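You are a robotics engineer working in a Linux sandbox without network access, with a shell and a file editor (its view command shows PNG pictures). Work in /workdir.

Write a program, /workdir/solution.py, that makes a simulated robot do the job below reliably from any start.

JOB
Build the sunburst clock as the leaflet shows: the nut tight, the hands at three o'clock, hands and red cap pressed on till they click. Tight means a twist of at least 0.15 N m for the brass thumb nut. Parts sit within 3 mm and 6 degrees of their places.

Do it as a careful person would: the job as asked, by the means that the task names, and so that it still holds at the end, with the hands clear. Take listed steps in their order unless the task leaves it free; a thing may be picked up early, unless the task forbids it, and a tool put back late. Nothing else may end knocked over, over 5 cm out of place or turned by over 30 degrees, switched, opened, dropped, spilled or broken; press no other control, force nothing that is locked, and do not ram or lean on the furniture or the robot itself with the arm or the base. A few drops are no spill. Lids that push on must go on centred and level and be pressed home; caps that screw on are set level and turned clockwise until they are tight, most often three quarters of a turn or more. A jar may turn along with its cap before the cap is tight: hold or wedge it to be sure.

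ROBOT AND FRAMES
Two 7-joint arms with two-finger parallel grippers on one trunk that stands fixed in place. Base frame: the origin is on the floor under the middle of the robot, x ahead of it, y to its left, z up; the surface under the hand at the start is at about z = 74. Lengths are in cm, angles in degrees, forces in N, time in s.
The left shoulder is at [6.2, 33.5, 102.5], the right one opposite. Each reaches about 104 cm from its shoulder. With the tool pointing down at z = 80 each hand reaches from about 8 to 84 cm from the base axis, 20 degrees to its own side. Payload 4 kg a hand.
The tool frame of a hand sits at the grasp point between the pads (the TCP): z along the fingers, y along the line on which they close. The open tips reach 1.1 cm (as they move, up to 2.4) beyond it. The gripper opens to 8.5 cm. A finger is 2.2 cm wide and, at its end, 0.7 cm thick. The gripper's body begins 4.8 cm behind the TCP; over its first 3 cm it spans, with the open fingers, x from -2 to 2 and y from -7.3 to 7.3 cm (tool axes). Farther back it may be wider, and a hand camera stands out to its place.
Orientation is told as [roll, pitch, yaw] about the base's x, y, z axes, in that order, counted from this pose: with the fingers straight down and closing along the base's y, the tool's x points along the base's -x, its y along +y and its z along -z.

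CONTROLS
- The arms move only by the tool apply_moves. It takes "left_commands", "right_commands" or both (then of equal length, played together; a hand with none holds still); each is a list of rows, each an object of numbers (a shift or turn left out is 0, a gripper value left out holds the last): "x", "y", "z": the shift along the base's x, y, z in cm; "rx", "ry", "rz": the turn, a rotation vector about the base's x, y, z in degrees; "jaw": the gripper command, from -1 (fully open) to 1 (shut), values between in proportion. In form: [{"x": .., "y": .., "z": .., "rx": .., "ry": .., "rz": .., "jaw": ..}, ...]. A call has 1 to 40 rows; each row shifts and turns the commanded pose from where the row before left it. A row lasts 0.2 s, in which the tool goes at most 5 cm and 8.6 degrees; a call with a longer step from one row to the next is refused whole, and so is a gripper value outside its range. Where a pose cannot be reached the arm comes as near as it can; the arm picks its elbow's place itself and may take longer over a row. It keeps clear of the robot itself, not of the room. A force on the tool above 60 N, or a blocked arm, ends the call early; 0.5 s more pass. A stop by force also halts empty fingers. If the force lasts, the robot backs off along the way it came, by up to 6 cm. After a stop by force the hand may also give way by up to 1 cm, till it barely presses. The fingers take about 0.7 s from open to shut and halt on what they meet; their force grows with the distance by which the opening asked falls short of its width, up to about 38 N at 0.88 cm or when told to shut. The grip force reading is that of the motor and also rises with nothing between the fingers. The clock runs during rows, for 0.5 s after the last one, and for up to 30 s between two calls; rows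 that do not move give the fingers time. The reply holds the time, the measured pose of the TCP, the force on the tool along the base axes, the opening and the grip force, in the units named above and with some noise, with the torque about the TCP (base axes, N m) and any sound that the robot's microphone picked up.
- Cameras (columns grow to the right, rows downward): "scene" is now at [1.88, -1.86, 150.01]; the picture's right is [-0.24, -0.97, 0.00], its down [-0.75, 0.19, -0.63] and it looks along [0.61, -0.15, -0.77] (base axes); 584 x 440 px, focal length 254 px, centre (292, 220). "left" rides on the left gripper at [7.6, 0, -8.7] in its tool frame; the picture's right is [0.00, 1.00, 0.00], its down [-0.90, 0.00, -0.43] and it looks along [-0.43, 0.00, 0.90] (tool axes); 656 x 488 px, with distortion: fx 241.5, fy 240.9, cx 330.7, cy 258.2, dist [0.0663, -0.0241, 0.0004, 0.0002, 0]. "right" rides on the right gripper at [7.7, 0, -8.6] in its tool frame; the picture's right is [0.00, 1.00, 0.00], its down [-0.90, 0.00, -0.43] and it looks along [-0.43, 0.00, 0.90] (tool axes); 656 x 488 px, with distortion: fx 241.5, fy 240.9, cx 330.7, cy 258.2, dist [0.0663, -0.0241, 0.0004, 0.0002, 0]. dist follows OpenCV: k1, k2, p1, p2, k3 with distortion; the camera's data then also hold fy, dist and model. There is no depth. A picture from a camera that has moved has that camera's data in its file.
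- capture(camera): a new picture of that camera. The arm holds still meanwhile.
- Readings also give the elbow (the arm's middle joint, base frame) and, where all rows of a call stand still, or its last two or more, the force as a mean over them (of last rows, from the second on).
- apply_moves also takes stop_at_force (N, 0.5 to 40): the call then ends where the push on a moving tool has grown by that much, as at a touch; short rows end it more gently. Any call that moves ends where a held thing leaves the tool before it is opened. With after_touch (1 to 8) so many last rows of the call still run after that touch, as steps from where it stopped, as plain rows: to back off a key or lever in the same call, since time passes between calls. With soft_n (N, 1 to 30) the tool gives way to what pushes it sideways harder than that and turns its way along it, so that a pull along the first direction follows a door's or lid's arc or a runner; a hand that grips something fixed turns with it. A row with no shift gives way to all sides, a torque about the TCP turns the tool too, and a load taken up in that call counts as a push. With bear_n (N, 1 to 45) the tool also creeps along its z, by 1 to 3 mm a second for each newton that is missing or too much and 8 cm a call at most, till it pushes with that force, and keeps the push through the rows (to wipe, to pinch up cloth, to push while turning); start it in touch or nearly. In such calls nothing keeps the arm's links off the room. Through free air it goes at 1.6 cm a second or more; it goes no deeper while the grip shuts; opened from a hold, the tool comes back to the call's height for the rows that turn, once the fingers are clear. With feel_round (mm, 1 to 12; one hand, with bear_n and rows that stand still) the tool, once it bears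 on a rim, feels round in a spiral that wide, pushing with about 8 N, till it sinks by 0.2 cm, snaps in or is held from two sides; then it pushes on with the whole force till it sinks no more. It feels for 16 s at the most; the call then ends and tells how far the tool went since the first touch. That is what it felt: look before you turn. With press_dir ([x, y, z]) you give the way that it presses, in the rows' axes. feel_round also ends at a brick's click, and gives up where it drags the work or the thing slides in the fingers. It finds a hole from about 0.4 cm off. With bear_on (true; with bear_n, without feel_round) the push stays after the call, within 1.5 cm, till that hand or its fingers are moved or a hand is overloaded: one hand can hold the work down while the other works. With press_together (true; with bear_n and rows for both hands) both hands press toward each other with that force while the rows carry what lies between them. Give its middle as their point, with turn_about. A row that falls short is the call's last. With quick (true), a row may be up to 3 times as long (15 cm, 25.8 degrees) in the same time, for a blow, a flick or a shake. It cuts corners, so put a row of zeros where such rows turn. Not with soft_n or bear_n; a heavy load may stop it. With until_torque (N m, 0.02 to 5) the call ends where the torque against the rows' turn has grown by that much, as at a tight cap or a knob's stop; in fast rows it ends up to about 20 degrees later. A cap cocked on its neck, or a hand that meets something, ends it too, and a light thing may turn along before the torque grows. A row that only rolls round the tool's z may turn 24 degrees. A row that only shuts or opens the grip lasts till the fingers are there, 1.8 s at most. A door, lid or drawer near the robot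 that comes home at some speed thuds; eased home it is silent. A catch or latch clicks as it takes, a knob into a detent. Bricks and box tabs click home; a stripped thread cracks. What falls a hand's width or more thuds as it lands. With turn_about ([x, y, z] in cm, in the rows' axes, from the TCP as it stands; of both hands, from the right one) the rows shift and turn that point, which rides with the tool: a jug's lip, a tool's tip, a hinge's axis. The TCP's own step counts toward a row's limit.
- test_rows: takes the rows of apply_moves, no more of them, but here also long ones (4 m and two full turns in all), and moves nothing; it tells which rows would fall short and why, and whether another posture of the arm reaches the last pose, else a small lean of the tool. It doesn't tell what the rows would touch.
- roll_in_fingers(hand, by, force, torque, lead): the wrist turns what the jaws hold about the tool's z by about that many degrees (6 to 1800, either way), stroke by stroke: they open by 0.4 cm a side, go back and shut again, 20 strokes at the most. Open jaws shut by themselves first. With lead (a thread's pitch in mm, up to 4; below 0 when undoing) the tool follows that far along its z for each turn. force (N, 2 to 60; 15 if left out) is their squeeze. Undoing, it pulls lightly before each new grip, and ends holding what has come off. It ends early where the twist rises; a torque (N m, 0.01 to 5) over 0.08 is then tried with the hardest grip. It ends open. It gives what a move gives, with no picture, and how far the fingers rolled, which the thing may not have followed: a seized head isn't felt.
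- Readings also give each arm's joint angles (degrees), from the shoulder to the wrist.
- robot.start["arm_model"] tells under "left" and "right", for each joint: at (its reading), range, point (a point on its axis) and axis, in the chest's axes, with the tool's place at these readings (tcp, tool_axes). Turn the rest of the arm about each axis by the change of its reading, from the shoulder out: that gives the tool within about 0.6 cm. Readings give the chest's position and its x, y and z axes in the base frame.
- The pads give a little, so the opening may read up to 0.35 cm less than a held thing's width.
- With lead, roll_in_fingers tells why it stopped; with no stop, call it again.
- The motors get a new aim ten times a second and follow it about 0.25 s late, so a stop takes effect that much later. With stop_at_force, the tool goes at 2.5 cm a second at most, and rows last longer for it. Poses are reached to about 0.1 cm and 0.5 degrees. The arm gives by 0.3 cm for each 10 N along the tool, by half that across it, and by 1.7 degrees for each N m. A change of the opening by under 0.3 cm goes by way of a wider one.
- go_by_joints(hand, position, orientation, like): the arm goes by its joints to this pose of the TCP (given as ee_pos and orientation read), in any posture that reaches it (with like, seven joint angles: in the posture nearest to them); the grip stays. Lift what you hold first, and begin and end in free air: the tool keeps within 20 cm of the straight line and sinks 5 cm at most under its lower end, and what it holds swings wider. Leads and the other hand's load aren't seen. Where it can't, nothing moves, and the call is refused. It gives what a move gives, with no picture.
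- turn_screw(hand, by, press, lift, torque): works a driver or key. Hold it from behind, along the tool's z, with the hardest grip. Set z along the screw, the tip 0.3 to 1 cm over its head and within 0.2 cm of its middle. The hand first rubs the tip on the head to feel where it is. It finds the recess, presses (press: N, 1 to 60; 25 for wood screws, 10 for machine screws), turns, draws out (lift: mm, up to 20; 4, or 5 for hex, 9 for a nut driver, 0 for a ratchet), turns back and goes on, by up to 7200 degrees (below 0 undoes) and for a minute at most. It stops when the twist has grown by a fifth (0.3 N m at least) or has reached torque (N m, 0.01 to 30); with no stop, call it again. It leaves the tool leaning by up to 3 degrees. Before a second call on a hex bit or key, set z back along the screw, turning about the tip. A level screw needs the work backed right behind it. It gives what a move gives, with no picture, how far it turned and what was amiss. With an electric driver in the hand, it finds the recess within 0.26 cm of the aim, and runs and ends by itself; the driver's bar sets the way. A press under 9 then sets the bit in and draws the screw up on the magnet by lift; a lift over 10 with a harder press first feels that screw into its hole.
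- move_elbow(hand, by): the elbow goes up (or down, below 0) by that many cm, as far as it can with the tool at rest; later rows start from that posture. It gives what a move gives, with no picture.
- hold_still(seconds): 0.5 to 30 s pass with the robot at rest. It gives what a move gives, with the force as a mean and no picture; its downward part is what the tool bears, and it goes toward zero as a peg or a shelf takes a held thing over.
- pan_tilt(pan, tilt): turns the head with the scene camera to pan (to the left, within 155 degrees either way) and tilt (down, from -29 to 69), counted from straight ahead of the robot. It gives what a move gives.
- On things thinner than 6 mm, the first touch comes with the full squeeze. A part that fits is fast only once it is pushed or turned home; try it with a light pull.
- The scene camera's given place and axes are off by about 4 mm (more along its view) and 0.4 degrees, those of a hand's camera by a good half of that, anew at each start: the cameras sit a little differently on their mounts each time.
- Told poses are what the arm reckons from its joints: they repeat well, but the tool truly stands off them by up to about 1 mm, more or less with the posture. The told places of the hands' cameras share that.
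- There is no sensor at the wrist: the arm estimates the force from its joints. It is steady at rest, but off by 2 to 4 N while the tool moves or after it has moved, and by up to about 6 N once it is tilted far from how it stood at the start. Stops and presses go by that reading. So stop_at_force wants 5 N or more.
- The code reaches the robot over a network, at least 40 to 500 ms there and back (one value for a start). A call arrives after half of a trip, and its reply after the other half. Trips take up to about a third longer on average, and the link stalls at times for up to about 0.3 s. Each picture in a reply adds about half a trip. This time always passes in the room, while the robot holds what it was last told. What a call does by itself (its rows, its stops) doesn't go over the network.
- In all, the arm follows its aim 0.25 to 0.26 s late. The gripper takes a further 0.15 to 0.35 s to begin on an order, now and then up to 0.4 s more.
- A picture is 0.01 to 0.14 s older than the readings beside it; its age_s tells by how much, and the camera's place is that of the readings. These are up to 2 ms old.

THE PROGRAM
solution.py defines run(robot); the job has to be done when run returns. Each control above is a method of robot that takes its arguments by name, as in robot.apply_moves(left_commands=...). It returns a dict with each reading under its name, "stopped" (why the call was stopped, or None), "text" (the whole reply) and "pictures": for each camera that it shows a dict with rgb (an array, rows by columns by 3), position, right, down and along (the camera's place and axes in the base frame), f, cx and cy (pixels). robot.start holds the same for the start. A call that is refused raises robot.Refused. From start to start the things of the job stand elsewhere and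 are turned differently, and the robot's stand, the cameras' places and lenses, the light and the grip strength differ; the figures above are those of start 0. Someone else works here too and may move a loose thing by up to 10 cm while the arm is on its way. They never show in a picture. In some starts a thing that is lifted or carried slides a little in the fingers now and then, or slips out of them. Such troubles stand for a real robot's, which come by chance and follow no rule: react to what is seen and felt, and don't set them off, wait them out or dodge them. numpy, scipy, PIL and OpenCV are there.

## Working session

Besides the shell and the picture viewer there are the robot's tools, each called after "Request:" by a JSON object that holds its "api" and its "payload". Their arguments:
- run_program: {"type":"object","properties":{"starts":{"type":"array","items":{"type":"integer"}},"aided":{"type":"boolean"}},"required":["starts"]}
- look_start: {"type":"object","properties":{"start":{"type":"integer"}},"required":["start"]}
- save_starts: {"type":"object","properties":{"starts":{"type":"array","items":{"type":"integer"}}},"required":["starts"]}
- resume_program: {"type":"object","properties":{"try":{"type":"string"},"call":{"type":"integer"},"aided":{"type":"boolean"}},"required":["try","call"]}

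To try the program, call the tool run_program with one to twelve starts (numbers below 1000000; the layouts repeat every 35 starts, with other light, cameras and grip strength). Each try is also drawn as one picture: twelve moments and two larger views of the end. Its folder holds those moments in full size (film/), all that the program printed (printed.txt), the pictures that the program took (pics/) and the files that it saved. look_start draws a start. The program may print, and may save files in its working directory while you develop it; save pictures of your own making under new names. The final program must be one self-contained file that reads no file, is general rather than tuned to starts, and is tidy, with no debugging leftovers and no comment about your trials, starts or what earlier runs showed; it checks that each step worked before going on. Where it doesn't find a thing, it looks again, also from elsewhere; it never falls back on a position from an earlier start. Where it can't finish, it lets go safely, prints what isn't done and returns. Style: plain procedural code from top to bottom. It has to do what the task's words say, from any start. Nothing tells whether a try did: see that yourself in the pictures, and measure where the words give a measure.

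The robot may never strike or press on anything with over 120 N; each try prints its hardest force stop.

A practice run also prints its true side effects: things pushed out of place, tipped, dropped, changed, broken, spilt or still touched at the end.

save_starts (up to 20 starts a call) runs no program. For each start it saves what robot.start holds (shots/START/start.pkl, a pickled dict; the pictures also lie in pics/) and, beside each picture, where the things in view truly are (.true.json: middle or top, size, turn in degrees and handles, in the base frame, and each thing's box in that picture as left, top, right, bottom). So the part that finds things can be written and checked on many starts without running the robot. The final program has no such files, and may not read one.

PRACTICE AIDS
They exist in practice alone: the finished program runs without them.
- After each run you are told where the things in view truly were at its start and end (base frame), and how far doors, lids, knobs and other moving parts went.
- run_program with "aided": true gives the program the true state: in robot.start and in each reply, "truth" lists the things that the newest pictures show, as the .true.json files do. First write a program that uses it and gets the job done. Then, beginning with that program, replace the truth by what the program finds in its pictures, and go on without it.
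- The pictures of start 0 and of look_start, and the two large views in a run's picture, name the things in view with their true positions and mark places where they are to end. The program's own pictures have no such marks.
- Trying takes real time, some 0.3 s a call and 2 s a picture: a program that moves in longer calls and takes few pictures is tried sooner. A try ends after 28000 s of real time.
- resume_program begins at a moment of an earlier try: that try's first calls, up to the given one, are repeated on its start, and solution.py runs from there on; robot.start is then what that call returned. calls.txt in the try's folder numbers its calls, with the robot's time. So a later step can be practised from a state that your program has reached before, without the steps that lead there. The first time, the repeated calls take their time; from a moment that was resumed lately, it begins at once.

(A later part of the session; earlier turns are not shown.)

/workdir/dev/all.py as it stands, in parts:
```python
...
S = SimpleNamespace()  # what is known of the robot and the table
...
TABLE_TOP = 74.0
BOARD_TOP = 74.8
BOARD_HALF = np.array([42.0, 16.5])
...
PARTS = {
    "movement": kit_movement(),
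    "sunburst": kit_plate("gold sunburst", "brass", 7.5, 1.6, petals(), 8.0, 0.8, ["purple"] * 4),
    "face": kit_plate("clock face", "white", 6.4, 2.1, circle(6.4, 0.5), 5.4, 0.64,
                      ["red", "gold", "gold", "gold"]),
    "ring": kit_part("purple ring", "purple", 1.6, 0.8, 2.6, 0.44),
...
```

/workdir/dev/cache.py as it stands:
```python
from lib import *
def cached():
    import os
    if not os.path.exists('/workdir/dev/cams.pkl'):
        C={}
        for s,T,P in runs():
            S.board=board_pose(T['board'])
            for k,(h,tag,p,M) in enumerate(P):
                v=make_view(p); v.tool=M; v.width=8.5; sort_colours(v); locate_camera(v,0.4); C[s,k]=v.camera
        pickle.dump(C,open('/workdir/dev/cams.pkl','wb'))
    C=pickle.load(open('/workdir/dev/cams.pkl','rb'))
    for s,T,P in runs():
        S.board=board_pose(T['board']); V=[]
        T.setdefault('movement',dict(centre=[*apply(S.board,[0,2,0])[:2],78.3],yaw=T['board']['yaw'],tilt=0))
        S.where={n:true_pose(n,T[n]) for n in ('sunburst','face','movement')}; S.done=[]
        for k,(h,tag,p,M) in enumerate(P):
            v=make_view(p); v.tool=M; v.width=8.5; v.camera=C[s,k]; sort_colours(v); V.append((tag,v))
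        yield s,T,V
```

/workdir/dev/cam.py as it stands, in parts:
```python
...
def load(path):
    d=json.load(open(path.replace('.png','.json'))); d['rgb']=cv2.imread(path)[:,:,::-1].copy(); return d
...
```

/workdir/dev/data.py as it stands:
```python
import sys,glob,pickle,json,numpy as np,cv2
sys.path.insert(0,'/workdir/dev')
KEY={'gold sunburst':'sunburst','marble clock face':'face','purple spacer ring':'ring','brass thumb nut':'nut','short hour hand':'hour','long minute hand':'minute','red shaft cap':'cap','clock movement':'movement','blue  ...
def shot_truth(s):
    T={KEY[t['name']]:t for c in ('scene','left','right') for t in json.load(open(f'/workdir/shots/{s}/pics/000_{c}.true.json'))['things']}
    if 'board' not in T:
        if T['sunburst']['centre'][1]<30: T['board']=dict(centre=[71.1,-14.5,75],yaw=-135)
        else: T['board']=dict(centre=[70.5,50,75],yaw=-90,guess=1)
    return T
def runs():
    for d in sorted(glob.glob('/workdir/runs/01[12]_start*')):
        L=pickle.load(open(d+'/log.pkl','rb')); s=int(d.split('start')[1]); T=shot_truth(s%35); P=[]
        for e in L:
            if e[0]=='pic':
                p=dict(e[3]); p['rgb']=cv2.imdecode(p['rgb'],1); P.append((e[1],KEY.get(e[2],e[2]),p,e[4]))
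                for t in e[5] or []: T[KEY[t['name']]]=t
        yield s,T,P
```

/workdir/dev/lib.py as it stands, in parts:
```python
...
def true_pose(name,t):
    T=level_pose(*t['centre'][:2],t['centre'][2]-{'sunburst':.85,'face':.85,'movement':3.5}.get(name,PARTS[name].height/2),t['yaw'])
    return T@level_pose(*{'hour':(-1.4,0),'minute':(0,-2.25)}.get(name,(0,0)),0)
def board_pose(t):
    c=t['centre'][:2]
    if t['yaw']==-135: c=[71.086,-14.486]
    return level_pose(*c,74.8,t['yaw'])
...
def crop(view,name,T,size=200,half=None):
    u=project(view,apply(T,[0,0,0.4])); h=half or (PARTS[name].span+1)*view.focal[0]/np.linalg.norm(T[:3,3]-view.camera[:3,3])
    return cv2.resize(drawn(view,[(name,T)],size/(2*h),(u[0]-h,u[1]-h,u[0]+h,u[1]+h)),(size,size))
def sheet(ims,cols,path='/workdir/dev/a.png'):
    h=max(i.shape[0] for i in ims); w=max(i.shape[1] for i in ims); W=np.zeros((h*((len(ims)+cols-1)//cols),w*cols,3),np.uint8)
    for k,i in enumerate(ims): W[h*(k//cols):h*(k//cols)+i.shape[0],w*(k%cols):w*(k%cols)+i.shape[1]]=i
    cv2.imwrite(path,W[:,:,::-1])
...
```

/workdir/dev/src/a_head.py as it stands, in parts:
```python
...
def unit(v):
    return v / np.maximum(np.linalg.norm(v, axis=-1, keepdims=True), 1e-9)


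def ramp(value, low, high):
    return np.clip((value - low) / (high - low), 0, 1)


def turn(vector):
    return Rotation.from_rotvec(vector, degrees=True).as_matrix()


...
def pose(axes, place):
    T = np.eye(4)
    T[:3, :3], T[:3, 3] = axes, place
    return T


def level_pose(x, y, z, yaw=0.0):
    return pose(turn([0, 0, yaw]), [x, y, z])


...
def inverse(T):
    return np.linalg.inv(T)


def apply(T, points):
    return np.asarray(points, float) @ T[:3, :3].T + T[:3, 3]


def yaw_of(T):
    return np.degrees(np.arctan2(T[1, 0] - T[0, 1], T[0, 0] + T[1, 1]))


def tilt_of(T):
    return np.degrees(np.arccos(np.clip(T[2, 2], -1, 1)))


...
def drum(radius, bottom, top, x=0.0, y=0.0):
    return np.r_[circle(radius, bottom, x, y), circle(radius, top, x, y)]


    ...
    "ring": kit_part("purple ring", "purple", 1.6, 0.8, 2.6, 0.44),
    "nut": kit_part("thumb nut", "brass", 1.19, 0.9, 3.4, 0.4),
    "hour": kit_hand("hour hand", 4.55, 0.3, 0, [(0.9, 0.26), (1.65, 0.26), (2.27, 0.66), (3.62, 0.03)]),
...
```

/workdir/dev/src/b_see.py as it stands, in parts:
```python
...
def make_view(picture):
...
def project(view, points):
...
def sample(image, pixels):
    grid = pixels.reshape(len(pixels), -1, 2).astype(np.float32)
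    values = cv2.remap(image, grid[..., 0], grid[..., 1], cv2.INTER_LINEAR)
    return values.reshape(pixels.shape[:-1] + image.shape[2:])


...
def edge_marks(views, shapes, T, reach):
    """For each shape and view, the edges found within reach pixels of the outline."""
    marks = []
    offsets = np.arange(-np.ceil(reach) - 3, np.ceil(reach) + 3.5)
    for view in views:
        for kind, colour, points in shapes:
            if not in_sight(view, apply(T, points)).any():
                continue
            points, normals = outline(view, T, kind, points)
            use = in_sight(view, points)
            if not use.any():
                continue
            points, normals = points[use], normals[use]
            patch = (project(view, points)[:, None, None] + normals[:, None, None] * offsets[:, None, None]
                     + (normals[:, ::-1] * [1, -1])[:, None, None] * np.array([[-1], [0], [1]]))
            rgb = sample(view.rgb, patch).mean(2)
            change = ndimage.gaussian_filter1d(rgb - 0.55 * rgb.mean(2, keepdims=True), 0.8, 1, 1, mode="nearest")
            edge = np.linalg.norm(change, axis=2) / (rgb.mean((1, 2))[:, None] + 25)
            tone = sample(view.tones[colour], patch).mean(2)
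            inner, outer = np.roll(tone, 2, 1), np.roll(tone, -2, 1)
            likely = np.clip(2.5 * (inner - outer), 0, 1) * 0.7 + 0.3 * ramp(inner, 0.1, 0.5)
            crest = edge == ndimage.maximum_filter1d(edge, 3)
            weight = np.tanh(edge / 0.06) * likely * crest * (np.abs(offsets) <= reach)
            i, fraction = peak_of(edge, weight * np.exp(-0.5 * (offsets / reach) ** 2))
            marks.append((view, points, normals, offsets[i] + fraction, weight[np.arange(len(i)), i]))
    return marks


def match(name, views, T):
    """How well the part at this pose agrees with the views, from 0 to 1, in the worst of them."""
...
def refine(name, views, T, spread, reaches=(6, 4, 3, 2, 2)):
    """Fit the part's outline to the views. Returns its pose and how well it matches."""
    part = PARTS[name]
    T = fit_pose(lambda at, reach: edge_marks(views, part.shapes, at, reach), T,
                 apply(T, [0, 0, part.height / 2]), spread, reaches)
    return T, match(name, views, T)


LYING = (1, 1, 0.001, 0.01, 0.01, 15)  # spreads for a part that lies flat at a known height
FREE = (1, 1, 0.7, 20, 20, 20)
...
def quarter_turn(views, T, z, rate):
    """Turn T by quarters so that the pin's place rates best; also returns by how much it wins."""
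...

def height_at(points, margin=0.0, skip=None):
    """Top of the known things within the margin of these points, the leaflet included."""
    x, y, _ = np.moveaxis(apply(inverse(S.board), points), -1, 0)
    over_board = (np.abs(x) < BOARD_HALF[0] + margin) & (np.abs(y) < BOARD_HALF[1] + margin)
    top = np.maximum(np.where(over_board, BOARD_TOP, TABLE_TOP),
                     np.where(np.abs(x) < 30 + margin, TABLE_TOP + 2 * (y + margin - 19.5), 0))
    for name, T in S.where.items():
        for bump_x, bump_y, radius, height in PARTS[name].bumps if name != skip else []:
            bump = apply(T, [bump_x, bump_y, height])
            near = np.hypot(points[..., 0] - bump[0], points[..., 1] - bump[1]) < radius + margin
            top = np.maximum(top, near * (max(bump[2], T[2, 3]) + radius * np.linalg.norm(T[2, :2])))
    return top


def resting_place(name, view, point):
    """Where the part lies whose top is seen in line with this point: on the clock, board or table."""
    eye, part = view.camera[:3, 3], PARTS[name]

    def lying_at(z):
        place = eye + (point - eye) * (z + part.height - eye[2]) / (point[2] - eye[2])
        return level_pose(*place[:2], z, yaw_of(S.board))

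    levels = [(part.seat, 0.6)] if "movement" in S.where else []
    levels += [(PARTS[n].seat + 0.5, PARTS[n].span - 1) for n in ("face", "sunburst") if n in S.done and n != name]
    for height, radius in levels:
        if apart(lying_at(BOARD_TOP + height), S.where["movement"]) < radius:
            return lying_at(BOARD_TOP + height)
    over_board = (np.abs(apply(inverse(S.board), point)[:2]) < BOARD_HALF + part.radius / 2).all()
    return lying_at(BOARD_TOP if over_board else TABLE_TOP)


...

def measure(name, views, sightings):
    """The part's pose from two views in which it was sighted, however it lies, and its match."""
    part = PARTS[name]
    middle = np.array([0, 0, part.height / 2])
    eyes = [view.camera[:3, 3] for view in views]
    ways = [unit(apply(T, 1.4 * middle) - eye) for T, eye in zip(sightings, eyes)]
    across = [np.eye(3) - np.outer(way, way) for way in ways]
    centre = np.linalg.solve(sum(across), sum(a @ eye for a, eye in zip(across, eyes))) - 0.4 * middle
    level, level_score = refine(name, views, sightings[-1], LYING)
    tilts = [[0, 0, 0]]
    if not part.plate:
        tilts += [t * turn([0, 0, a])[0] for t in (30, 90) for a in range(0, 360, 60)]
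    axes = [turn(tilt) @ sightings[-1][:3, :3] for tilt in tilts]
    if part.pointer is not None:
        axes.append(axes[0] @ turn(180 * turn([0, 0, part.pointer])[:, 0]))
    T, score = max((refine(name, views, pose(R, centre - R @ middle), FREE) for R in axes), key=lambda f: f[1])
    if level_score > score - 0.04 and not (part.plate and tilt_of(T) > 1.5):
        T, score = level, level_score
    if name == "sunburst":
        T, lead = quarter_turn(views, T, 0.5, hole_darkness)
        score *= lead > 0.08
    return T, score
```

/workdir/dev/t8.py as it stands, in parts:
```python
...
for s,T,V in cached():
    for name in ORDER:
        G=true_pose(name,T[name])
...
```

View /workdir/dev/a.png

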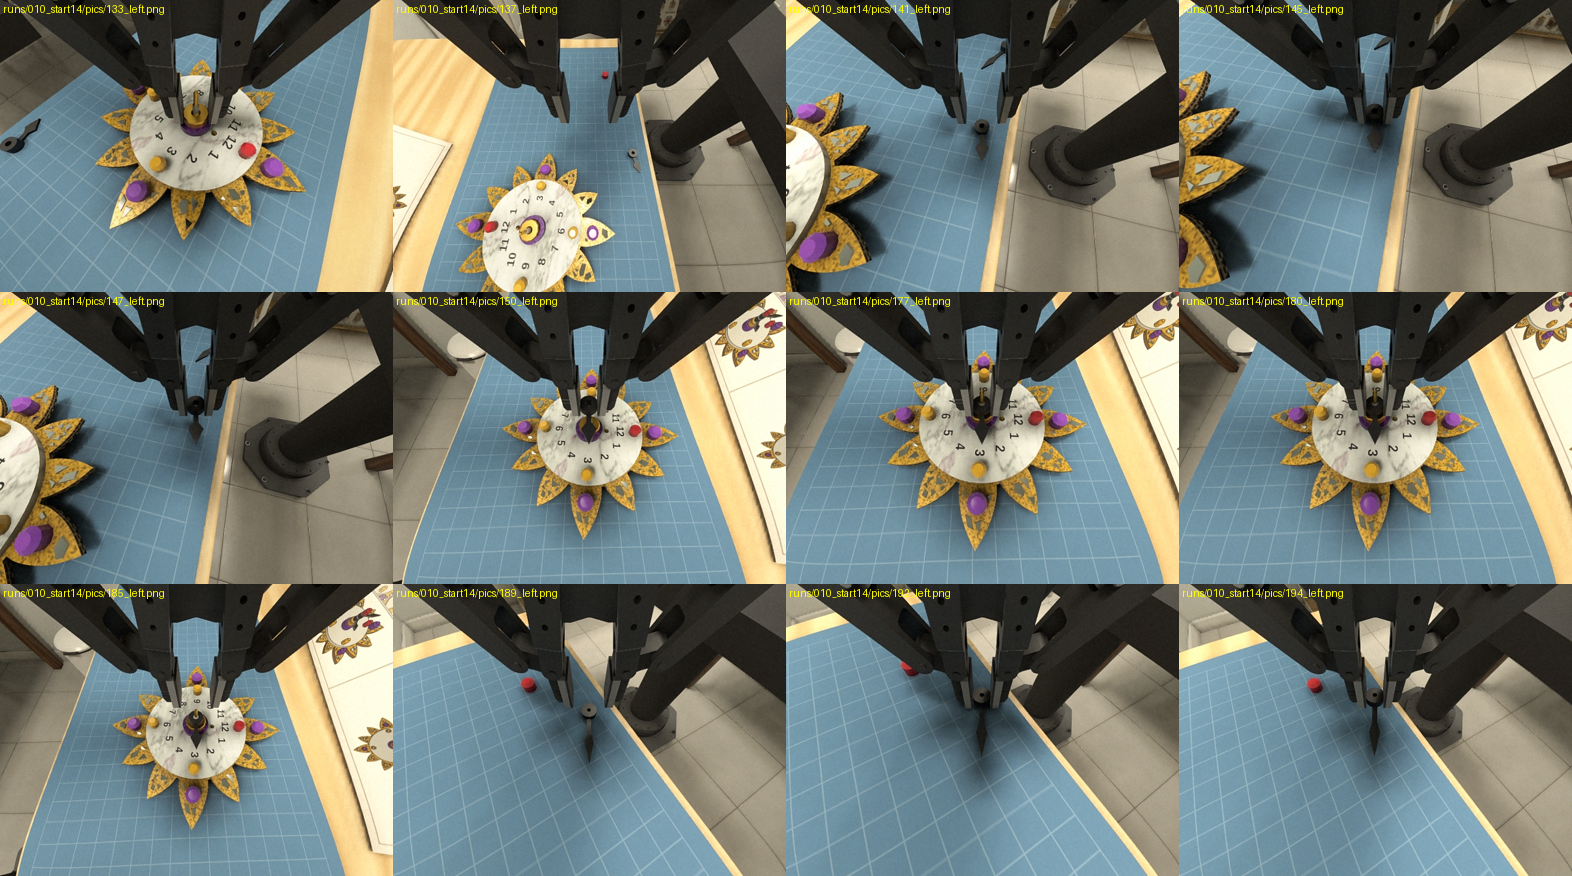

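```bash
cd /workdir/dev; grep -l -i "minAreaRect\|find_board" *.py; cat t1.py | head -50; python3 - <<'E'
import pickle,glob,numpy as np
for d in sorted(glob.glob('/workdir/runs/012_start*')):
    L=pickle.load(open(d+'/log.pkl','rb'))
    m=[e for e in L if e[0]=='move']
    for e in m[:4]: print(d[-7:],e[1],e[2][:3,3].round(0),e[4],np.round(e[6]))
st=pickle.load(open('/workdir/shots/0/start.pkl','rb'))
print(st.keys()); print([j['range'] for j in st['arm_model']['left']['joints']] if 'joints' in st['arm_model']['left'] else st['arm_model']['left'])
E
```

```text
import sys; sys.path.insert(0,'dev')
from cam import *
c=mkcam(load('runs/005_start3/pics/002_left.png'))
im=topview(c,[60.5,40],74.8,25,0.04,-90)
for i in range(0,1251,50): 
    im[i,::10]=(255,0,0); im[::10,i]=(255,0,0)
cv2.imwrite('dev/a.png',im[:,:,::-1])
start35 left [ 36.  48. 104.] [-9.9, 4.9, 19.5, 101.7, -1.8, 73.6, -90.1] [47. 27. 87. 73.]
start35 right [ 70. -14.  89.] [27.8, 61.5, 39.4, 39.7, -33.7, 86.3, -106.5] [69. 17. 60. 82.]
start35 right [ 70. -14.  89.] [24.0, 59.7, 25.2, 39.8, -21.6, 83.6, -20.7] [ 69.  17. 150.  82.]
start35 right [ 70. -14.  89.] [19.4, 58.9, 9.7, 39.3, -8.2, 82.2, 64.0] [ 69.  17. 240.  82.]
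start40 right [ 36. -48. 104.] [9.0, 5.1, 40.5, 102.5, -3.8, 73.5, -87.5] [ 47. -27.  87.  73.]
start40 left [64. 40. 89.] [-0.9, 45.9, 12.2, 67.3, -9.3, 68.1, -113.2] [61.  6. 60. 67.]
start40 left [64. 40. 89.] [-11.7, 46.1, -10.0, 67.1, 8.1, 67.5, -34.7] [ 61.   6. 150.  67.]
start40 left [64. 40. 89.] [-21.6, 49.3, -31.5, 67.0, 25.1, 69.9, 44.5] [ 61.   6. 240.  67.]
start41 left [ 36.  48. 104.] [-1.1, 4.9, 29.4, 102.2, -2.8, 73.5, -88.8] [47. 27. 87. 73.]
start41 right [ 70. -14.  89.] [175.3, -75.1, 90.0, 44.9, 79.4, 100.2, -137.1] [69. 17. 60. 82.]
start41 right [ 70. -14.  89.] [175.5, -72.9, 96.7, 44.5, 73.3, 97.2, -125.1] [ 69.  17. 150.  82.]
start41 right [ 70. -14.  89.] [175.2, -72.8, 97.4, 44.2, 72.3, 96.7, -100.7] [ 69.  17. 240.  82.]
start53 left [ 36.  48. 104.] [6.2, 5.0, 37.0, 102.5, -3.1, 73.4, -88.8] [47. 27. 87. 73.]
start53 right [ 70. -14.  89.] [15.9, 59.2, -2.3, 38.6, 2.1, 82.2, -120.4] [69. 17. 60. 82.]
start53 right [ 70. -14.  89.] [11.3, 60.3, -18.8, 38.5, 16.5, 82.8, -36.0] [ 69.  17. 150.  82.]
start53 right [ 70. -14.  89.] [7.9, 62.0, -31.6, 38.3, 27.7, 84.3, 50.1] [ 69.  17. 240.  82.]
start56 left [ 36.  48. 104.] [12.0, 5.5, 44.0, 102.3, -4.1, 73.9, -86.9] [47. 27. 87. 73.]
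start56 right [ 70. -14.  89.] [24.8, 60.1, 28.3, 39.7, -24.3, 84.1, -110.0] [69. 17. 60. 82.]
start56 right [ 70. -14.  89.] [20.1, 59.2, 12.2, 38.8, -10.6, 82.9, -25.0] [ 69.  17. 150.  82.]
start56 right [ 70. -14.  89.] [16.1, 59.0, -1.6, 39.0, 1.5, 81.9, 60.0] [ 69.  17. 240.  82.]
start59 left [ 36.  48. 104.] [12.1, 5.3, 43.9, 102.5, -4.0, 73.5, -87.1] [47. 27. 87. 73.]
start59 right [ 70. -14.  89.] [22.9, 59.7, 21.6, 39.0, -18.3, 83.6, -112.3] [69. 17. 60. 82.]
start59 right [ 70. -14.  89.] [18.2, 59.0, 5.7, 39.0, -4.8, 82.1, -27.3] [ 69.  17. 150.  82.]
start59 right [ 70. -14.  89.] [13.7, 59.6, -10.0, 38.7, 8.8, 82.2, 57.1] [ 69.  17. 240.  82.]
start60 right [ 36. -48. 104.] [20.4, 6.0, 53.9, 102.7, -5.4, 73.7, -85.3] [ 47. -27.  87.  73.]
start60 left [64. 45. 89.] [-5.6, 46.9, 12.5, 65.3, -9.4, 69.0, -113.4] [62. 11. 60. 68.]
start60 left [64. 45. 89.] [-16.3, 46.9, -9.7, 65.4, 7.7, 68.1, -34.3] [ 62.  11. 150.  68.]
start60 left [64. 45. 89.] [-25.6, 50.4, -30.8, 64.4, 24.7, 71.4, 45.3] [ 62.  11. 240.  68.]
start65 right [ 36. -48. 104.] [8.7, 5.0, 40.1, 102.6, -3.6, 73.5, -87.5] [ 47. -27.  87.  73.]
start65 left [60. 40. 89.] [6.0, 40.3, 23.9, 80.8, -17.0, 62.6, -106.4] [56.  7. 60. 60.]
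start65 left [60. 40. 89.] [-6.7, 39.0, 1.4, 80.2, -0.9, 60.8, -28.8] [ 56.   7. 150.  60.]
start65 left [60. 40. 89.] [-20.1, 41.4, -22.4, 79.6, 16.6, 62.3, 48.0] [ 56.   7. 240.  60.]
dict_keys(['stopped', 'text', 't', 'left_ee_pos', 'left_orientation', 'left_force', 'left_moment', 'left_grip_width', 'left_gripper_force', 'left_joint angles', 'left_elbow', 'right_ee_pos', 'right_orientation', 'right_force', 'right_moment', 'right_grip_width', 'right_gripper_force', 'right_joint angles', 'right_elbow', 'chest position', 'chest axes', 'head pan, tilt', 'pictures', 'arm_model'])
{'at': [20.16, 36.41, -21.65, 52.23, 12.57, 93.27, 142.88], 'range': [[-175.0, 175.0], [-126.0, 126.0], [-175.0, 175.0], [2.0, 145.0], [-175.0, 175.0], [-117.0, 117.0], [-175.0, 175.0]], 'point': [[6.0, 33.0, -12.84], [6.19, 33.5, 0.0], [18.13, 29.8, 16.93], [29.47, 25.0, 34.0], [45.67, 11.95, 35.33], [54.09, 5.55, 35.93], [54.06, 5.51, 19.18]], 'axis': [[0.0, 0.0, -1.0], [0.3447, 0.9387, 0.0], [0.5572, -0.2046, 0.8048], [0.5991, 0.7702, -0.219], [0.7958, -0.6029, 0.0569], [0.6039, 0.797, -0.0018], [-0.0013, -0.0013, -1.0]], 'slides': [False, False, False, False, False, False, False], 'tcp': [54.04, 5.49, 4.98], 'tool_axes': [[-1.0, 0.0006, 0.0013], [0.0006, 1.0, -0.0013], [-0.0013, -0.0013, -1.0]]}
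```

```bash
cd /workdir/dev; python3 - <<'E'
s=open('src/b_see.py').read()
a=s.index('def height_at('); b=s.index('def resting_place(')
s=s[:a]+'''def beyond_edge(point):
    """How far a point lies outside the board, and the level way outward from there."""
    local = apply(inverse(S.board), point)[:2]
    beyond = np.abs(local) - BOARD_HALF
    way = np.sign(local) * unit(np.maximum(beyond, 1e-3 * (beyond == beyond.max())))
    return beyond @ np.abs(way), S.board[:3, :2] @ way


def height_at(points, margin=0.0, skip=None):
    """Top of the table and of the known things within the margin of these points."""
    x, y, _ = np.moveaxis(apply(inverse(S.board), points), -1, 0)
    over_board = (np.abs(x) < BOARD_HALF[0] + 0.1) & (np.abs(y) < BOARD_HALF[1] + 0.1)
    leaflet = (np.abs(x) < 30 + margin) * (TABLE_TOP + 2 * (y + margin - 19.5))
    top = np.maximum(np.where(over_board, BOARD_TOP, TABLE_TOP), leaflet)
    for name, T in S.where.items():
        for bump_x, bump_y, radius, height in PARTS[name].bumps if name != skip else []:
            bump = apply(T, [bump_x, bump_y, height])
            near = np.hypot(points[..., 0] - bump[0], points[..., 1] - bump[1]) < radius + margin
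            top = np.maximum(top, near * (max(bump[2], T[2, 3]) + radius * np.linalg.norm(T[2, :2])))
    return top


'''+s[b:]
s=s.replace('''    over_board = (np.abs(apply(inverse(S.board), point)[:2]) < BOARD_HALF + part.radius / 2).all()
    return lying_at(BOARD_TOP if over_board else TABLE_TOP)
''','''    return lying_at(BOARD_TOP if beyond_edge(point)[0] < part.radius / 2 else TABLE_TOP)


def tipped(name, T):
    """The part at this place, tipped over the board's edge with its rim on the table."""
    radius, tilts = PARTS[name].radius, np.radians(np.arange(1, 50, 0.2))
    beyond, outward = beyond_edge(T[:3, 3])
    tilt = tilts[np.abs(radius * np.sin(tilts) + beyond * np.tan(tilts) - BOARD_TOP + TABLE_TOP).argmin()]
    axes = turn(np.cross([0, 0, np.degrees(tilt)], outward)) @ turn([0, 0, yaw_of(T)])
    return pose(axes, [*T[:2, 3], TABLE_TOP + radius * np.sin(tilt)])
''')
a=s.index('def measure(')
s=s[:a]+'''def measure(name, views, sightings):
    """The part's pose from two views in which it was sighted, however it lies, and its match."""
    part = PARTS[name]
    middle = np.array([0, 0, part.height / 2])
    eyes = [view.camera[:3, 3] for view in views]
    ways = [unit(apply(T, 1.4 * middle) - eye) for T, eye in zip(sightings, eyes)]
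    across = [np.eye(3) - np.outer(way, way) for way in ways]
    centre = np.linalg.solve(sum(across), sum(a @ eye for a, eye in zip(across, eyes))) - 0.4 * middle
    fits = [refine(name, views, T, LYING) for T in sightings]
    if abs(beyond_edge(centre)[0]) < part.radius + 1:
        yaw = yaw_of(max(fits, key=lambda fit: fit[1])[0])
        on_board, on_table = (refine(name, views, level_pose(*centre[:2], z, yaw), LYING)
                              for z in (BOARD_TOP, TABLE_TOP))
        on_edge = level_pose(*centre, yaw), 0
        for _ in range(3):
            on_edge = refine(name, views, tipped(name, on_edge[0]), LYING)
        fits = [fit for fit, low, high in ((on_board, -99, 0.1), (on_edge, -0.4, part.radius),
                                           (on_table, part.radius - 0.2, 99))
                if low < beyond_edge(fit[0][:3, 3])[0] < high] or fits
    T, score = max(fits, key=lambda fit: fit[1])
    if score < 0.5 or part.plate:
        tilts = [t * turn([0, 0, a])[0] for t in (30, 90) for a in range(0, 360, 60) if not part.plate]
        axes = [turn(tilt) @ T[:3, :3] for tilt in [[0, 0, 0]] + tilts]
        if part.pointer is not None:
            axes.append(axes[0] @ turn(180 * turn([0, 0, part.pointer])[:, 0]))
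        starts = [T] + [pose(R, centre - R @ middle) for R in axes]
        free = max((refine(name, views, start, FREE) for start in starts), key=lambda fit: fit[1])
        if free[1] > score + 0.12:
            T, score = free
    if name == "sunburst":
        T, lead = quarter_turn(views, T, 0.5, hole_darkness)
        score *= lead > 0.08
    return T, score


def board_in(view):
    """The board's rough pose in a picture of the whole scene, and the share of it that shows."""
    x, y = np.meshgrid(np.arange(160), np.arange(-130, 130))
    spots = np.stack([x, y, np.full(x.shape, BOARD_TOP)], -1)
    colours = sample(view.rgb / view.rgb.mean((0, 1)), project(view, spots))
    tint = (colours[..., 2] - colours[..., 0]) / (colours[..., 2] + colours[..., 0] + 0.1)
    blue_not_wood = (ramp(tint, 0.07, 0.15) - ramp(-tint, 0.07, 0.15)).astype(np.float32)
    around = np.moveaxis(np.mgrid[-50:51, -50:51][::-1], 0, -1)
    best = None, 0.0
    for yaw in range(-180, 0):
        beyond = (np.abs(around @ turn([0, 0, yaw])[:2, :2]) - BOARD_HALF).max(-1)
        kernel = (1.5 * ramp(beyond, 0.5, -0.5) - 0.5 * (beyond < 3)).astype(np.float32)
        scores = cv2.filter2D(blue_not_wood, -1, kernel, borderType=cv2.BORDER_CONSTANT) / (4 * BOARD_HALF.prod())
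        if scores.max() > best[1]:
            best = level_pose(*spots.reshape(-1, 3)[scores.argmax()], yaw), scores.max()
    if best[0] is not None and best[0][:2, 1] @ best[0][:2, 3] < 0:
        return best[0] @ level_pose(0, 0, 0, 180), best[1]
    return best
'''
open('src/b_see.py','w').write(s)
E
cat > t9.py <<'E'
from lib import *
import time
for s in range(35):
    st=pickle.load(open(f'/workdir/shots/{s}/start.pkl','rb')); T=shot_truth(s); t0=time.time()
    B,q=board_in(make_view(st['pictures']['scene'])); G=board_pose(T['board'])
    print(s,(inverse(G)@B)[:2,3].round(1),round(yaw_of(inverse(G)@B),1),'q %.2f'%q,T['board'].get('guess',''),'%.2fs'%(time.time()-t0))
E
python3 t9.py; python3 t8.py
```

```text
0 [-0.3  1. ] -0.0 q 0.78  0.55s
1 [ 0.  -0.5] 0.0 q 0.76  0.56s
2 [-0.3 -1.8] -0.0 q 0.79  0.52s
3 [ 0.  -0.5] 0.0 q 0.78  0.53s
4 [1.1 1. ] -0.0 q 0.82  0.53s
5 [1.  0.5] -1.0 q 0.81  0.53s
6 [-0.3 -0.4] 1.0 q 0.79  0.53s
7 [0.4 0.3] -0.0 q 0.62  0.55s
8 [ 1.1 -0.4] -1.0 q 0.72  0.58s
9 [0.4 0.3] -0.0 q 0.69  0.54s
10 [0.4 0.3] -1.0 q 0.70  0.56s
11 [ 0.  -0.5] 0.0 q 0.74  0.55s
12 [-0.3 -0.4] -0.0 q 0.72  0.56s
13 [0.4 1.7] -0.0 q 0.80  0.56s
14 [0.  0.5] 0.0 q 0.75  0.55s
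15 [-0.3 -0.4] -1.0 q 0.67  0.54s
16 [-1.  -0.5] 0.0 q 0.78  0.57s
17 [0.  1.5] 0.0 q 0.77  0.55s
18 [ 0.4 -1.1] -0.0 q 0.75  0.54s
19 [ 0.  -0.5] 0.0 q 0.80  0.54s
20 [-6.  -5.5] 0.0 q 0.76 1 0.54s
21 [0.4 0.3] -0.0 q 0.72  0.56s
22 [ 0.  -0.5] 0.0 q 0.70  0.59s
23 [-0.3 -0.4] -0.0 q 0.68  0.56s
24 [ 1.1 -0.4] 1.0 q 0.76  0.57s
25 [ 0.  -0.5] 0.0 q 0.83  0.57s
26 [0.  0.5] 0.0 q 0.79  0.57s
27 [-0.3 -0.4] -0.0 q 0.74  0.58s
28 [ 0.  -0.5] 0.0 q 0.70  0.55s
29 [0.4 0.3] -1.0 q 0.72  0.56s
30 [-1.  -0.5] 0.0 q 0.79  0.55s
31 [ 0.  -0.5] 0.0 q 0.72  0.55s
32 [0.  0.5] 0.0 q 0.79  0.55s
33 [ 1.  -0.5] 0.0 q 0.77  0.59s
34 [-0.3 -0.4] 1.0 q 0.72  0.57s
1 cap true tilt 41 est 41.2 [0.04 0.08 0.05] q 0.86 [np.float64(0.87), np.float64(0.78)]
26 ring true tilt 21 est 20.6 [-0.    0.03  0.04] q 0.85 [np.float64(0.76), np.float64(0.74)]
26 nut true tilt 24 est 0.0 [-0.01 -0.09 -0.45] q 0.71 [np.float64(0.76), np.float64(0.71)]
41 ring true tilt 27 est 26.0 [ 0.04 -0.   -0.04] q 0.79 [np.float64(0.75), np.float64(0.83)]
53 ring true tilt 26 est 26.2 [ 0.06  0.03 -0.03] q 0.78 [np.float64(0.56), np.float64(0.73)]
56 ring true tilt 17 est 16.4 [0.05 0.04 0.04] q 0.82 [np.float64(0.8), np.float64(0.79)]
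60 face true tilt 6 est 6.0 [-0.02  0.01  0.01] q 0.79 [np.float64(0.58), np.float64(0.62)]
65 ring true tilt 24 est 24.0 [0.01 0.   0.02] q 0.79 [np.float64(0.9), np.float64(0.69)]
sunburst q min 0.55 det min 0.19 max err [0.09 0.05 0.69] | survey true [0.05 0.23 0.65] false [0.13 0.13 0.17]
face q min 0.69 det min 0.58 max err [0.11 0.05 0.56] | survey true [0.14 0.42 0.66] false [0.08 0.09 0.1 ]
ring q min 0.78 det min 0.56 max err [0.07 0.04 0.  ] | survey true [0.44 0.52 0.8 ] false [0.14 0.16 0.2 ]
nut q min 0.50 det min 0.51 max err [0.15 0.45 0.  ] | survey true [0.45 0.53 0.66] false [0.23 0.23 0.23]
hour q min 0.61 det min 0.60 max err [0.09 0.   0.51] | survey true [0.48 0.62 0.68] false [0.29 0.29 0.34]
minute q min 0.58 det min 0.59 max err [0.12 0.   0.6 ] | survey true [0.62 0.64 0.69] false [0.37 0.37 0.41]
cap q min 0.66 det min 0.66 max err [0.09 0.05 0.  ] | survey true [0.55 0.65 0.81] false [0.33 0.33 0.33]
120.9744520187378
```

```bash
cd /workdir/dev; cat > t10.py <<'E'
from cache import *
ims=[]
for s,T,V in cached():
    if s!=26: continue
    name='nut'; G=true_pose(name,T[name]); print(T[name]); vs=[v for tag,v in V if tag==name]
    c=np.array(T[name]['centre']); print(beyond_edge(c))
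    A=refine(name,vs,level_pose(*c[:2],74),LYING); E=level_pose(*c),0
    for i in range(4): E=refine(name,vs,tipped(name,E[0]),LYING); print(tilt_of(E[0]),E[1],beyond_edge(E[0][:3,3])[0],[match(name,[v],E[0]) for v in vs])
    print(A[1],beyond_edge(A[0][:3,3])[0],[match(name,[v],A[0]) for v in vs])
    for X in (A[0],E[0]): ims+=[crop(v,name,X,350) for v in vs]
    break
sheet(ims,4)
E
python3 t10.py
```

```text
{'name': 'brass thumb nut', 'centre': [70.4, -2.9, 74.9], 'size': [2.4, 2.4, 0.9], 'yaw': -50.0, 'tilt': 24, 'foot_top_z': [73.8, 76.0]}
(np.float64(0.8999999999999986), array([ 2.22044605e-16, -1.00000000e+00,  0.00000000e+00]))
21.800021761961553 0.6932007166429384 0.7860969508467761 [np.float64(0.7792692367704411), np.float64(0.6932007166429384)]
23.000022721179686 0.6888565933735921 0.7731889658370861 [np.float64(0.7667061297330102), np.float64(0.6888565933735921)]
23.200021239875756 0.6904333711575165 0.7705823351248497 [np.float64(0.7651211688296876), np.float64(0.6904333711575165)]
23.2000202405235 0.6904325597776172 0.7709619594343309 [np.float64(0.764377135335241), np.float64(0.6904325597776172)]
0.7049923044646358 0.9897832273445744 [np.float64(0.7666158149633511), np.float64(0.7049923044646358)]
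```

View /workdir/dev/a.png

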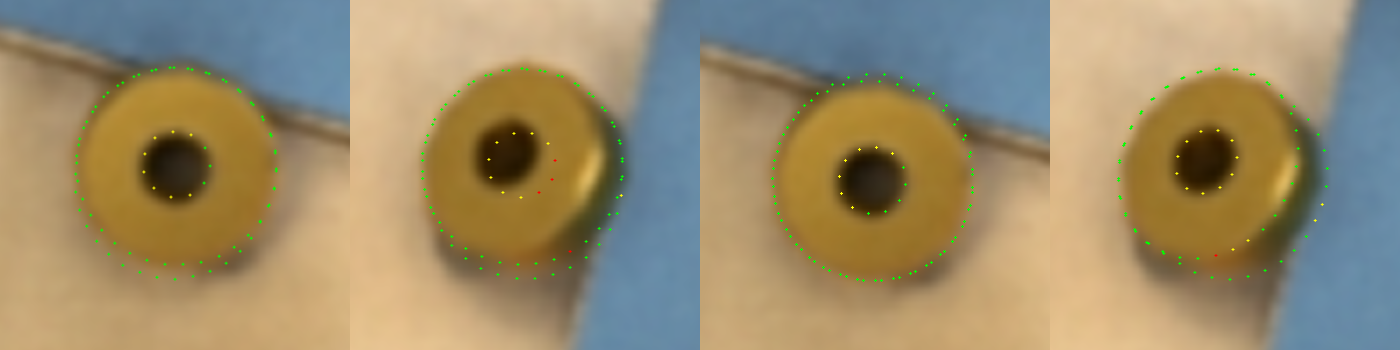

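```bash
cd /workdir/dev; python3 - <<'E'
s=open('src/a_head.py').read()
s=s.replace('''3.4, 0.4),''','''3.4, 0.4,
                    shapes=[("solid", "brass", np.r_[drum(1.19, 0.15, 0.75), drum(1.04, 0, 0.9)])]),''')
open('src/a_head.py','w').write(s)
s=open('src/b_see.py').read()
s=s.replace("(on_table, part.radius - 0.2, 99)","(on_table, part.radius - 0.12, 99)")
s=s.replace('''            tone = sample(view.tones[colour], patch).mean(2)
''','''            tone = sample(view.tones[colour], patch).mean(2)
            if kind == "hole":
                tone = tone * rgb.sum(2) / (rgb.sum(2).max(1, keepdims=True) + 1)
''')
open('src/b_see.py','w').write(s)
E
sed -i 's/for name in ORDER:/for name in (sys.argv[1:] or ORDER):/' t8.py; python3 t10.py; python3 t8.py nut ring hour minute
```

```text
{'name': 'brass thumb nut', 'centre': [70.4, -2.9, 74.9], 'size': [2.4, 2.4, 0.9], 'yaw': -50.0, 'tilt': 24, 'foot_top_z': [73.8, 76.0]}
(np.float64(0.8999999999999986), array([ 2.22044605e-16, -1.00000000e+00,  0.00000000e+00]))
21.799976988082552 0.8839027437708605 0.8191671152081028 [np.float64(0.8839027437708605), np.float64(0.8849167148113734)]
22.599966396342595 0.8806023673489642 0.8112411372728872 [np.float64(0.8806023673489642), np.float64(0.8877984740775239)]
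22.79996355605703 0.8783034339715176 0.8096383933126958 [np.float64(0.8783034339715176), np.float64(0.8942252886792411)]
22.79996484379491 0.8754842211257555 0.8085597174797243 [np.float64(0.8754842211257555), np.float64(0.9077479457458599)]
0.7061469741791816 0.9919766188074703 [np.float64(0.7951609618245119), np.float64(0.7061469741791816)]
26 nut true tilt 24 est 22.8 [-0.   -0.09 -0.02] q 0.88 [np.float64(0.84), np.float64(0.75)]
26 ring true tilt 21 est 20.6 [-0.    0.03  0.04] q 0.90 [np.float64(0.76), np.float64(0.76)]
41 ring true tilt 27 est 26.0 [ 0.04 -0.   -0.04] q 0.85 [np.float64(0.77), np.float64(0.83)]
53 ring true tilt 26 est 26.2 [ 0.05  0.04 -0.03] q 0.86 [np.float64(0.58), np.float64(0.76)]
56 ring true tilt 17 est 16.4 [0.05 0.04 0.04] q 0.88 [np.float64(0.83), np.float64(0.82)]
65 ring true tilt 24 est 24.0 [0.01 0.   0.02] q 0.86 [np.float64(0.9), np.float64(0.73)]
nut q min 0.61 det min 0.61 max err [0.09 0.05 0.  ] | survey true [0.47 0.53 0.73] false [0.27 0.35 0.37]
ring q min 0.80 det min 0.58 max err [0.06 0.04 0.  ] | survey true [0.5  0.55 0.85] false [0.14 0.15 0.22]
hour q min 0.69 det min 0.70 max err [0.09 0.   0.5 ] | survey true [0.53 0.7  0.76] false [0.29 0.3  0.34]
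minute q min 0.65 det min 0.66 max err [0.12 0.   0.6 ] | survey true [0.67 0.68 0.75] false [0.39 0.39 0.45]
80.98372983932495
```

```bash
cd /workdir; cut -c1-330 runs/008_start14/printed.txt | head -50; tail -22 runs/008_start14/solution.py; head -8 runs/009_start14/printed.txt | cut -c1-300;  sed -n 1,24p runs/007_start14/printed.txt | cut -c1-250
```

```text
PIC start ([62.5, 40.0, 79.4], -42.0, 0)
go [62.46 40.08 81.22] -90 [62.45, 40.09, 81.33] [0.0, -0.1, -90.0] F [2.4, -0.3, 1.6] M [0.01, -0.14, 0.08] w 2.38 31.1 q7 -87.7 t 88.2 {}
go [62.46 40.08 81.22] -135 [62.45, 40.06, 81.34] [0.4, 0.2, -135.4] F [3.0, 0.6, 1.7] M [-0.19, -0.14, -0.04] w 2.38 31.4 q7 -49.1 t 90.3 {}
PIC turn ([62.4, 40.0, 79.4], -88.0, 1)
go [62.46 40.08 81.22] -180 [62.47, 40.03, 81.33] [0.0, 0.2, 179.8] F [2.6, -0.4, 1.6] M [-0.08, -0.34, 0.03] w 2.31 31.0 q7 -11.6 t 92.8 {}
PIC turn ([62.4, 40.0, 79.4], -132.0, 1)
go [62.46 40.08 81.22] -225 [62.46, 40.03, 81.32] [-0.1, 0.3, 134.6] F [3.3, -1.1, 2.0] M [0.01, -0.07, 0.1] w 2.31 31.0 q7 27.1 t 95.3 {}
PIC turn ([62.4, 40.1, 79.4], -178.0, 1)
go [62.46 40.08 81.22] -270 [62.42, 40.01, 81.26] [-0.2, 0.2, 90.0] F [2.0, -1.8, 0.5] M [-0.24, -0.16, 0.15] w 2.31 31.3 q7 66.3 t 97.7 {}
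PIC turn ([62.4, 40.1, 79.4], 138.0, 0)
roll [62.41, 40.01, 81.21] [-0.3, -0.1, 89.6] F [-0.1, 0.8, 0.3] M [-0.25, 0.01, 0.01] w 3.56 0.0 q7 76.4 t 130.0 {'fingers rolled': 360.0, 'strokes': 4}
t: 130.0
left_ee_pos: [62.41, 40.01, 81.21]
left_orientation: [-0.3, -0.1, 89.6]
left_force: [-0.1, 0.8, 0.3]
left_mean force: [0.22, 0.74, 0.21]
left_moment: [-0.25, 0.01, 0.01]
left_grip_width: 3.56
left_gripper_force: 0.0
left_joint angles: [-23.8, 52.7, -32.4, 77.1, 30.2, 58.5, 76.4]
left_elbow: [36.19, 47.01, 128.2]
right_ee_pos: [37.63, -0.67, 99.39]
right_orientation: [0.0, 0.0, -0.1]
right_force: [-0.4, -0.4, -1.0]
right_mean force: [-0.5, -0.4, -0.81]
right_moment: [0.17, -0.18, -0.01]
right_grip_width: 8.51
right_gripper_force: 0.0
right_joint angles: [45.2, 22.1, -0.4, 88.6, 0.1, 69.3, 134.3]
right_elbow: [17.48, -22.09, 141.51]
chest position: [-0.01, -0.0, 102.48]
chest axes: [[1.0, 0.0, 0.0], [0.0, 1.0, 0.0], [0.0, 0.0, 1.0]]
head pan, tilt: [34.7, 52.2]
fingers rolled: 360.0
strokes: 4
PIC rolled ([62.5, 40.0, 79.2], 137.0, 0)
roll [62.43, 39.96, 81.18] [-0.1, -0.3, 89.6] F [-1.2, 0.9, 0.2] M [-0.27, -0.1, 0.07] w 3.56 0.1 q7 80.4 t 162.6 {'fingers rolled': 360.0, 'strokes': 4}
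PIC rolled ([62.5, 40.0, 79.1], 137.0, 0)
roll [62.45, 39.98, 81.09] [-0.2, -0.7, 89.6] F [-0.1, 0.0, 0.3] M [-0.12, -0.08, 0.04] w 3.56 0.1 q7 81.4 t 195.4 {'fingers rolled': 360.0, 'strokes': 4}
PIC rolled ([62.5, 40.0, 79.0], 138.0, 0)
roll [62.5, 39.97, 80.95] [-0.7, -0.6, 89.2] F [-0.1, 0.3, -0.1] M [-0.14, 0.04, 0.04] w 3.56 0.0 q7 82.3 t 228.3 {'fingers rolled': 360.0, 'strokes': 4}
PIC rolled ([62.5, 40.0, 78.9], 137.0, 0)
roll [62.49, 39.95, 80.97] [-0.9, -1.0, 89.4] F [-0.1, 0.4, 0.7] M [-0.19, 0.15, 0.05] w 3.56 0.0 q7 81.9 t 261.2 {'fingers rolled': 360.0, 'strokes': 4}
PIC rolled ([62.5, 40.0, 78.7], 137.0, 0)
roll [62.44, 39.99, 81.06] [-1.3, -0.2, 138.3] F [-1.1, 0.5, 0.6] M [-0.22, -0.33, -0.13] w 3.56 0.1 q7 41.4 t 288.6 {'stopped': 'the twist at the wrist rose to the torque asked for', 'fingers rolled': 181.0, 'strokes': 4}
PIC rolled ([62.5, 40.0, 78.7], -55.0, 0)
        row=dict(zip(('x','y','z','rx','ry','rz'),map(float,np.r_[d,w])))
        if jaw is not None: row['jaw']=jaw
        rows.append(row)
    S.p,S.R,S.yaw=P,R,yaw
    while rows:
        send(rows[:40],f'go {np.round(p,2)} {yaw:.0f}',**k); rows=rows[40:]
        if S.r['stopped']: sync(); break
def jaw(w): send([{'jaw':1-w/4.25}],'jaw')
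def cap(tag,name=None):
    r=S.robot.capture(camera=S.h); upd(r)
    t=S.truth.get(name); print('PIC',tag,t and (t['centre'],t['yaw'],t['tilt']))
def run(robot):
    init(robot,'left'); name='brass thumb nut'
    cap('start',name)
    go([*S.p[:2],S.p[2]-0.1])
    for i in range(4):
        go(S.p,S.yaw-45); cap('turn',name)
    for i in range(8):
        S.r=robot.roll_in_fingers(hand='left',by=360,force=15,torque=0.2,lead=1.0); show('roll'); 
        if i==0: print(S.r['text'])
        cap('rolled',name)
        if 'twist' in S.r['text'] and 'rose' in S.r['text']: break
go [62.47 40.03 81.  ] 193 [62.43, 40.06, 80.98] [-0.1, 0.0, -166.5] F [0.6, 0.1, 0.0] M [-0.24, -0.01, 0.01] w 3.56 0.1 q7 -3.4 t 291.2 {}
jaw [62.44, 40.04, 81.01] [-0.1, 0.0, -166.6] F [0.7, 0.1, -0.3] M [-0.23, 0.09, 0.01] w 2.38 30.8 q7 -3.3 t 292.6 {}
still [62.44, 40.03, 81.01] [-0.1, 0.0, -166.6] F [0.9, 0.3, -0.1] M [-0.27, 0.08, 0.0] w 2.38 30.8 q7 -3.3 t 294.4 {}
go [62.47 40.03 81.  ] 190 [62.44, 40.01, 81.01] [-0.1, 0.0, -169.3] F [0.7, -0.2, -0.2] M [-0.25, 0.02, 0.18] w 2.38 30.2 q7 -1.1 t 295.4 {}
go [62.47 40.03 81.  ] 187 [62.45, 40.01, 81.01] [-0.1, 0.1, -172.2] F [1.3, 0.6, -0.5] M [-0.21, -0.03, 0.22] w 2.38 30.2 q7 1.2 t 296.4 {}
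PIC turn ([62.5, 40.0, 78.7], -59.0, 0)
-91.0
go [62.47 40.03 81.  ] 184 [62.45, 40.01, 81.01] [-0.1, 0.1, -175.2] F [1.2, 0.9, -1.1] M [-0.36, 0.05, 0.35] w 2.41 30.6 q7 3.8 t 297.9 {}
go [44.98 48.12 88.  ] 0 [44.95, 48.15, 87.97] [0.0, 0.0, 0.1] F [-0.9, 1.0, 0.3] M [-0.23, -0.18, -0.02] w 8.51 0.1 q7 -130.6 t 2.0 {}
go [59.95 69.81 88.  ] -246 [59.87, 69.86, 88.08] [-0.1, -0.1, 113.7] F [-0.9, -0.6, -0.1] M [-0.11, -0.25, 0.01] w 2.97 0.1 q7 94.4 t 9.0 {}
go [59.95 69.81 77.85] -246 [59.88, 69.83, 77.93] [-0.1, -0.2, 113.9] F [-0.8, 0.7, 0.8] M [-0.24, -0.22, 0.07] w 2.97 0.2 q7 93.0 t 10.4 {}
jaw [59.83, 69.81, 77.86] [-0.1, -0.2, 113.9] F [-0.8, 0.5, 0.2] M [-0.19, -0.18, 0.04] w 1.58 30.7 q7 93.0 t 11.8 {}
go [59.95 69.81 85.5 ] -246 [59.84, 69.79, 85.53] [0.0, -0.2, 113.8] F [0.4, 0.0, -0.3] M [-0.16, 0.17, 0.02] w 1.58 30.6 q7 93.9 t 13.0 {}
go [54.5 40.  85.5] -180 [54.34, 40.06, 85.55] [0.0, -0.1, 179.7] F [-0.3, 0.2, 0.8] M [-0.05, -0.22, 0.12] w 1.58 30.2 q7 8.8 t 15.8 {}
PIC hover ([62.4, 40.0, 83.3], -90.0, 0)
go [54.5  40.   79.35] -180 [54.37, 40.02, 79.35] [-0.1, 0.1, 179.6] F [-0.7, 0.6, 3.1] M [-0.04, -0.17, -0.04] w 1.58 30.9 q7 8.9 t 22.1 {}
PIC down ([62.4, 40.0, 77.3], -90.0, 1)
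jaw [54.38, 40.02, 79.31] [-0.1, 0.1, -179.8] F [0.0, 0.3, 0.8] M [-0.06, -0.18, 0.01] w 2.87 0.0 q7 8.5 t 23.9 {}
go [54.5 40.  86. ] -180 [54.35, 40.01, 85.92] [-0.1, 0.2, -179.9] F [0.1, 0.2, -0.4] M [-0.02, -0.21, -0.02] w 2.87 0.1 q7 8.4 t 25.1 {}
PIC after ([62.4, 40.1, 77.3], -89.0, 0)
go [54.5 40.  88. ] -180 [54.37, 40.0, 87.95] [-0.1, 0.2, -179.9] F [-0.2, 0.4, 1.1] M [-0.17, -0.07, -0.24] w 2.87 0.0 q7 8.4 t 26.5 {}
go [71.18 17.55 88.  ] -44 [71.04, 17.52, 87.91] [0.2, 0.0, -44.1] F [0.5, 0.8, 1.0] M [-0.07, 0.08, 0.13] w 2.97 0.0 q7 -137.9 t 30.8 {}
go [71.18 17.55 77.85] -44 [70.99, 17.6, 77.73] [0.1, 0.1, -44.1] F [-1.5, 0.4, -0.3] M [-0.1, -0.3, -0.02] w 2.97 0.0 q7 -135.6 t 32.3 {}
jaw [71.01, 17.57, 77.79] [0.2, 0.0, -44.2] F [-0.5, 0.0, -0.5] M [-0.08, -0.18, 0.0] w 1.29 30.8 q7 -135.6 t 33.9 {}
go [71.18 17.55 85.5 ] -44 [71.04, 17.62, 85.49] [0.2, 0.0, -44.1] F [-0.4, 0.6, -0.1] M [-0.24, -0.16, 0.02] w 1.29 30.4 q7 -137.2 t 35.1 {}
go [57.1 40.  85.5] -180 [56.89, 39.95, 85.45] [-0.1, 0.1, 179.7] F [-0.2, -0.3, 0.0] M [-0.05, -0.13, 0.05] w 1.29 30.7 q7 7.2 t 39.3 {}
PIC hover ([62.1, 39.9, 83.3], -90.0, 0)
go [57.1  40.   79.85] -180 [57.05, 40.04, 79.82] [-0.1, 0.4, 179.9] F [3.3, -0.1, 1.9] M [-0.02, -0.06, 0.03] w 1.29 30.8 q7 7.1 t 45.1 {}
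PIC down ([62.3, 40.0, 78.0], -91.0, 4)
jaw [56.87, 40.04, 79.72] [0.1, -0.1, 179.9] F [-0.7, -0.1, 1.7] M [-0.12, 0.06, -0.03] w 2.77 0.0 q7 7.3 t 47.0 {}
go [57.1 40.  86. ] -180 [56.89, 40.06, 85.85] [0.2, 0.0, 179.9] F [-0.6, 0.1, 0.4] M [-0.05, -0.11, 0.0] w 2.77 0.0 q7 7.4 t 48.2 {}
PIC after ([62.5, 40.0, 77.8], -92.0, 0)
```

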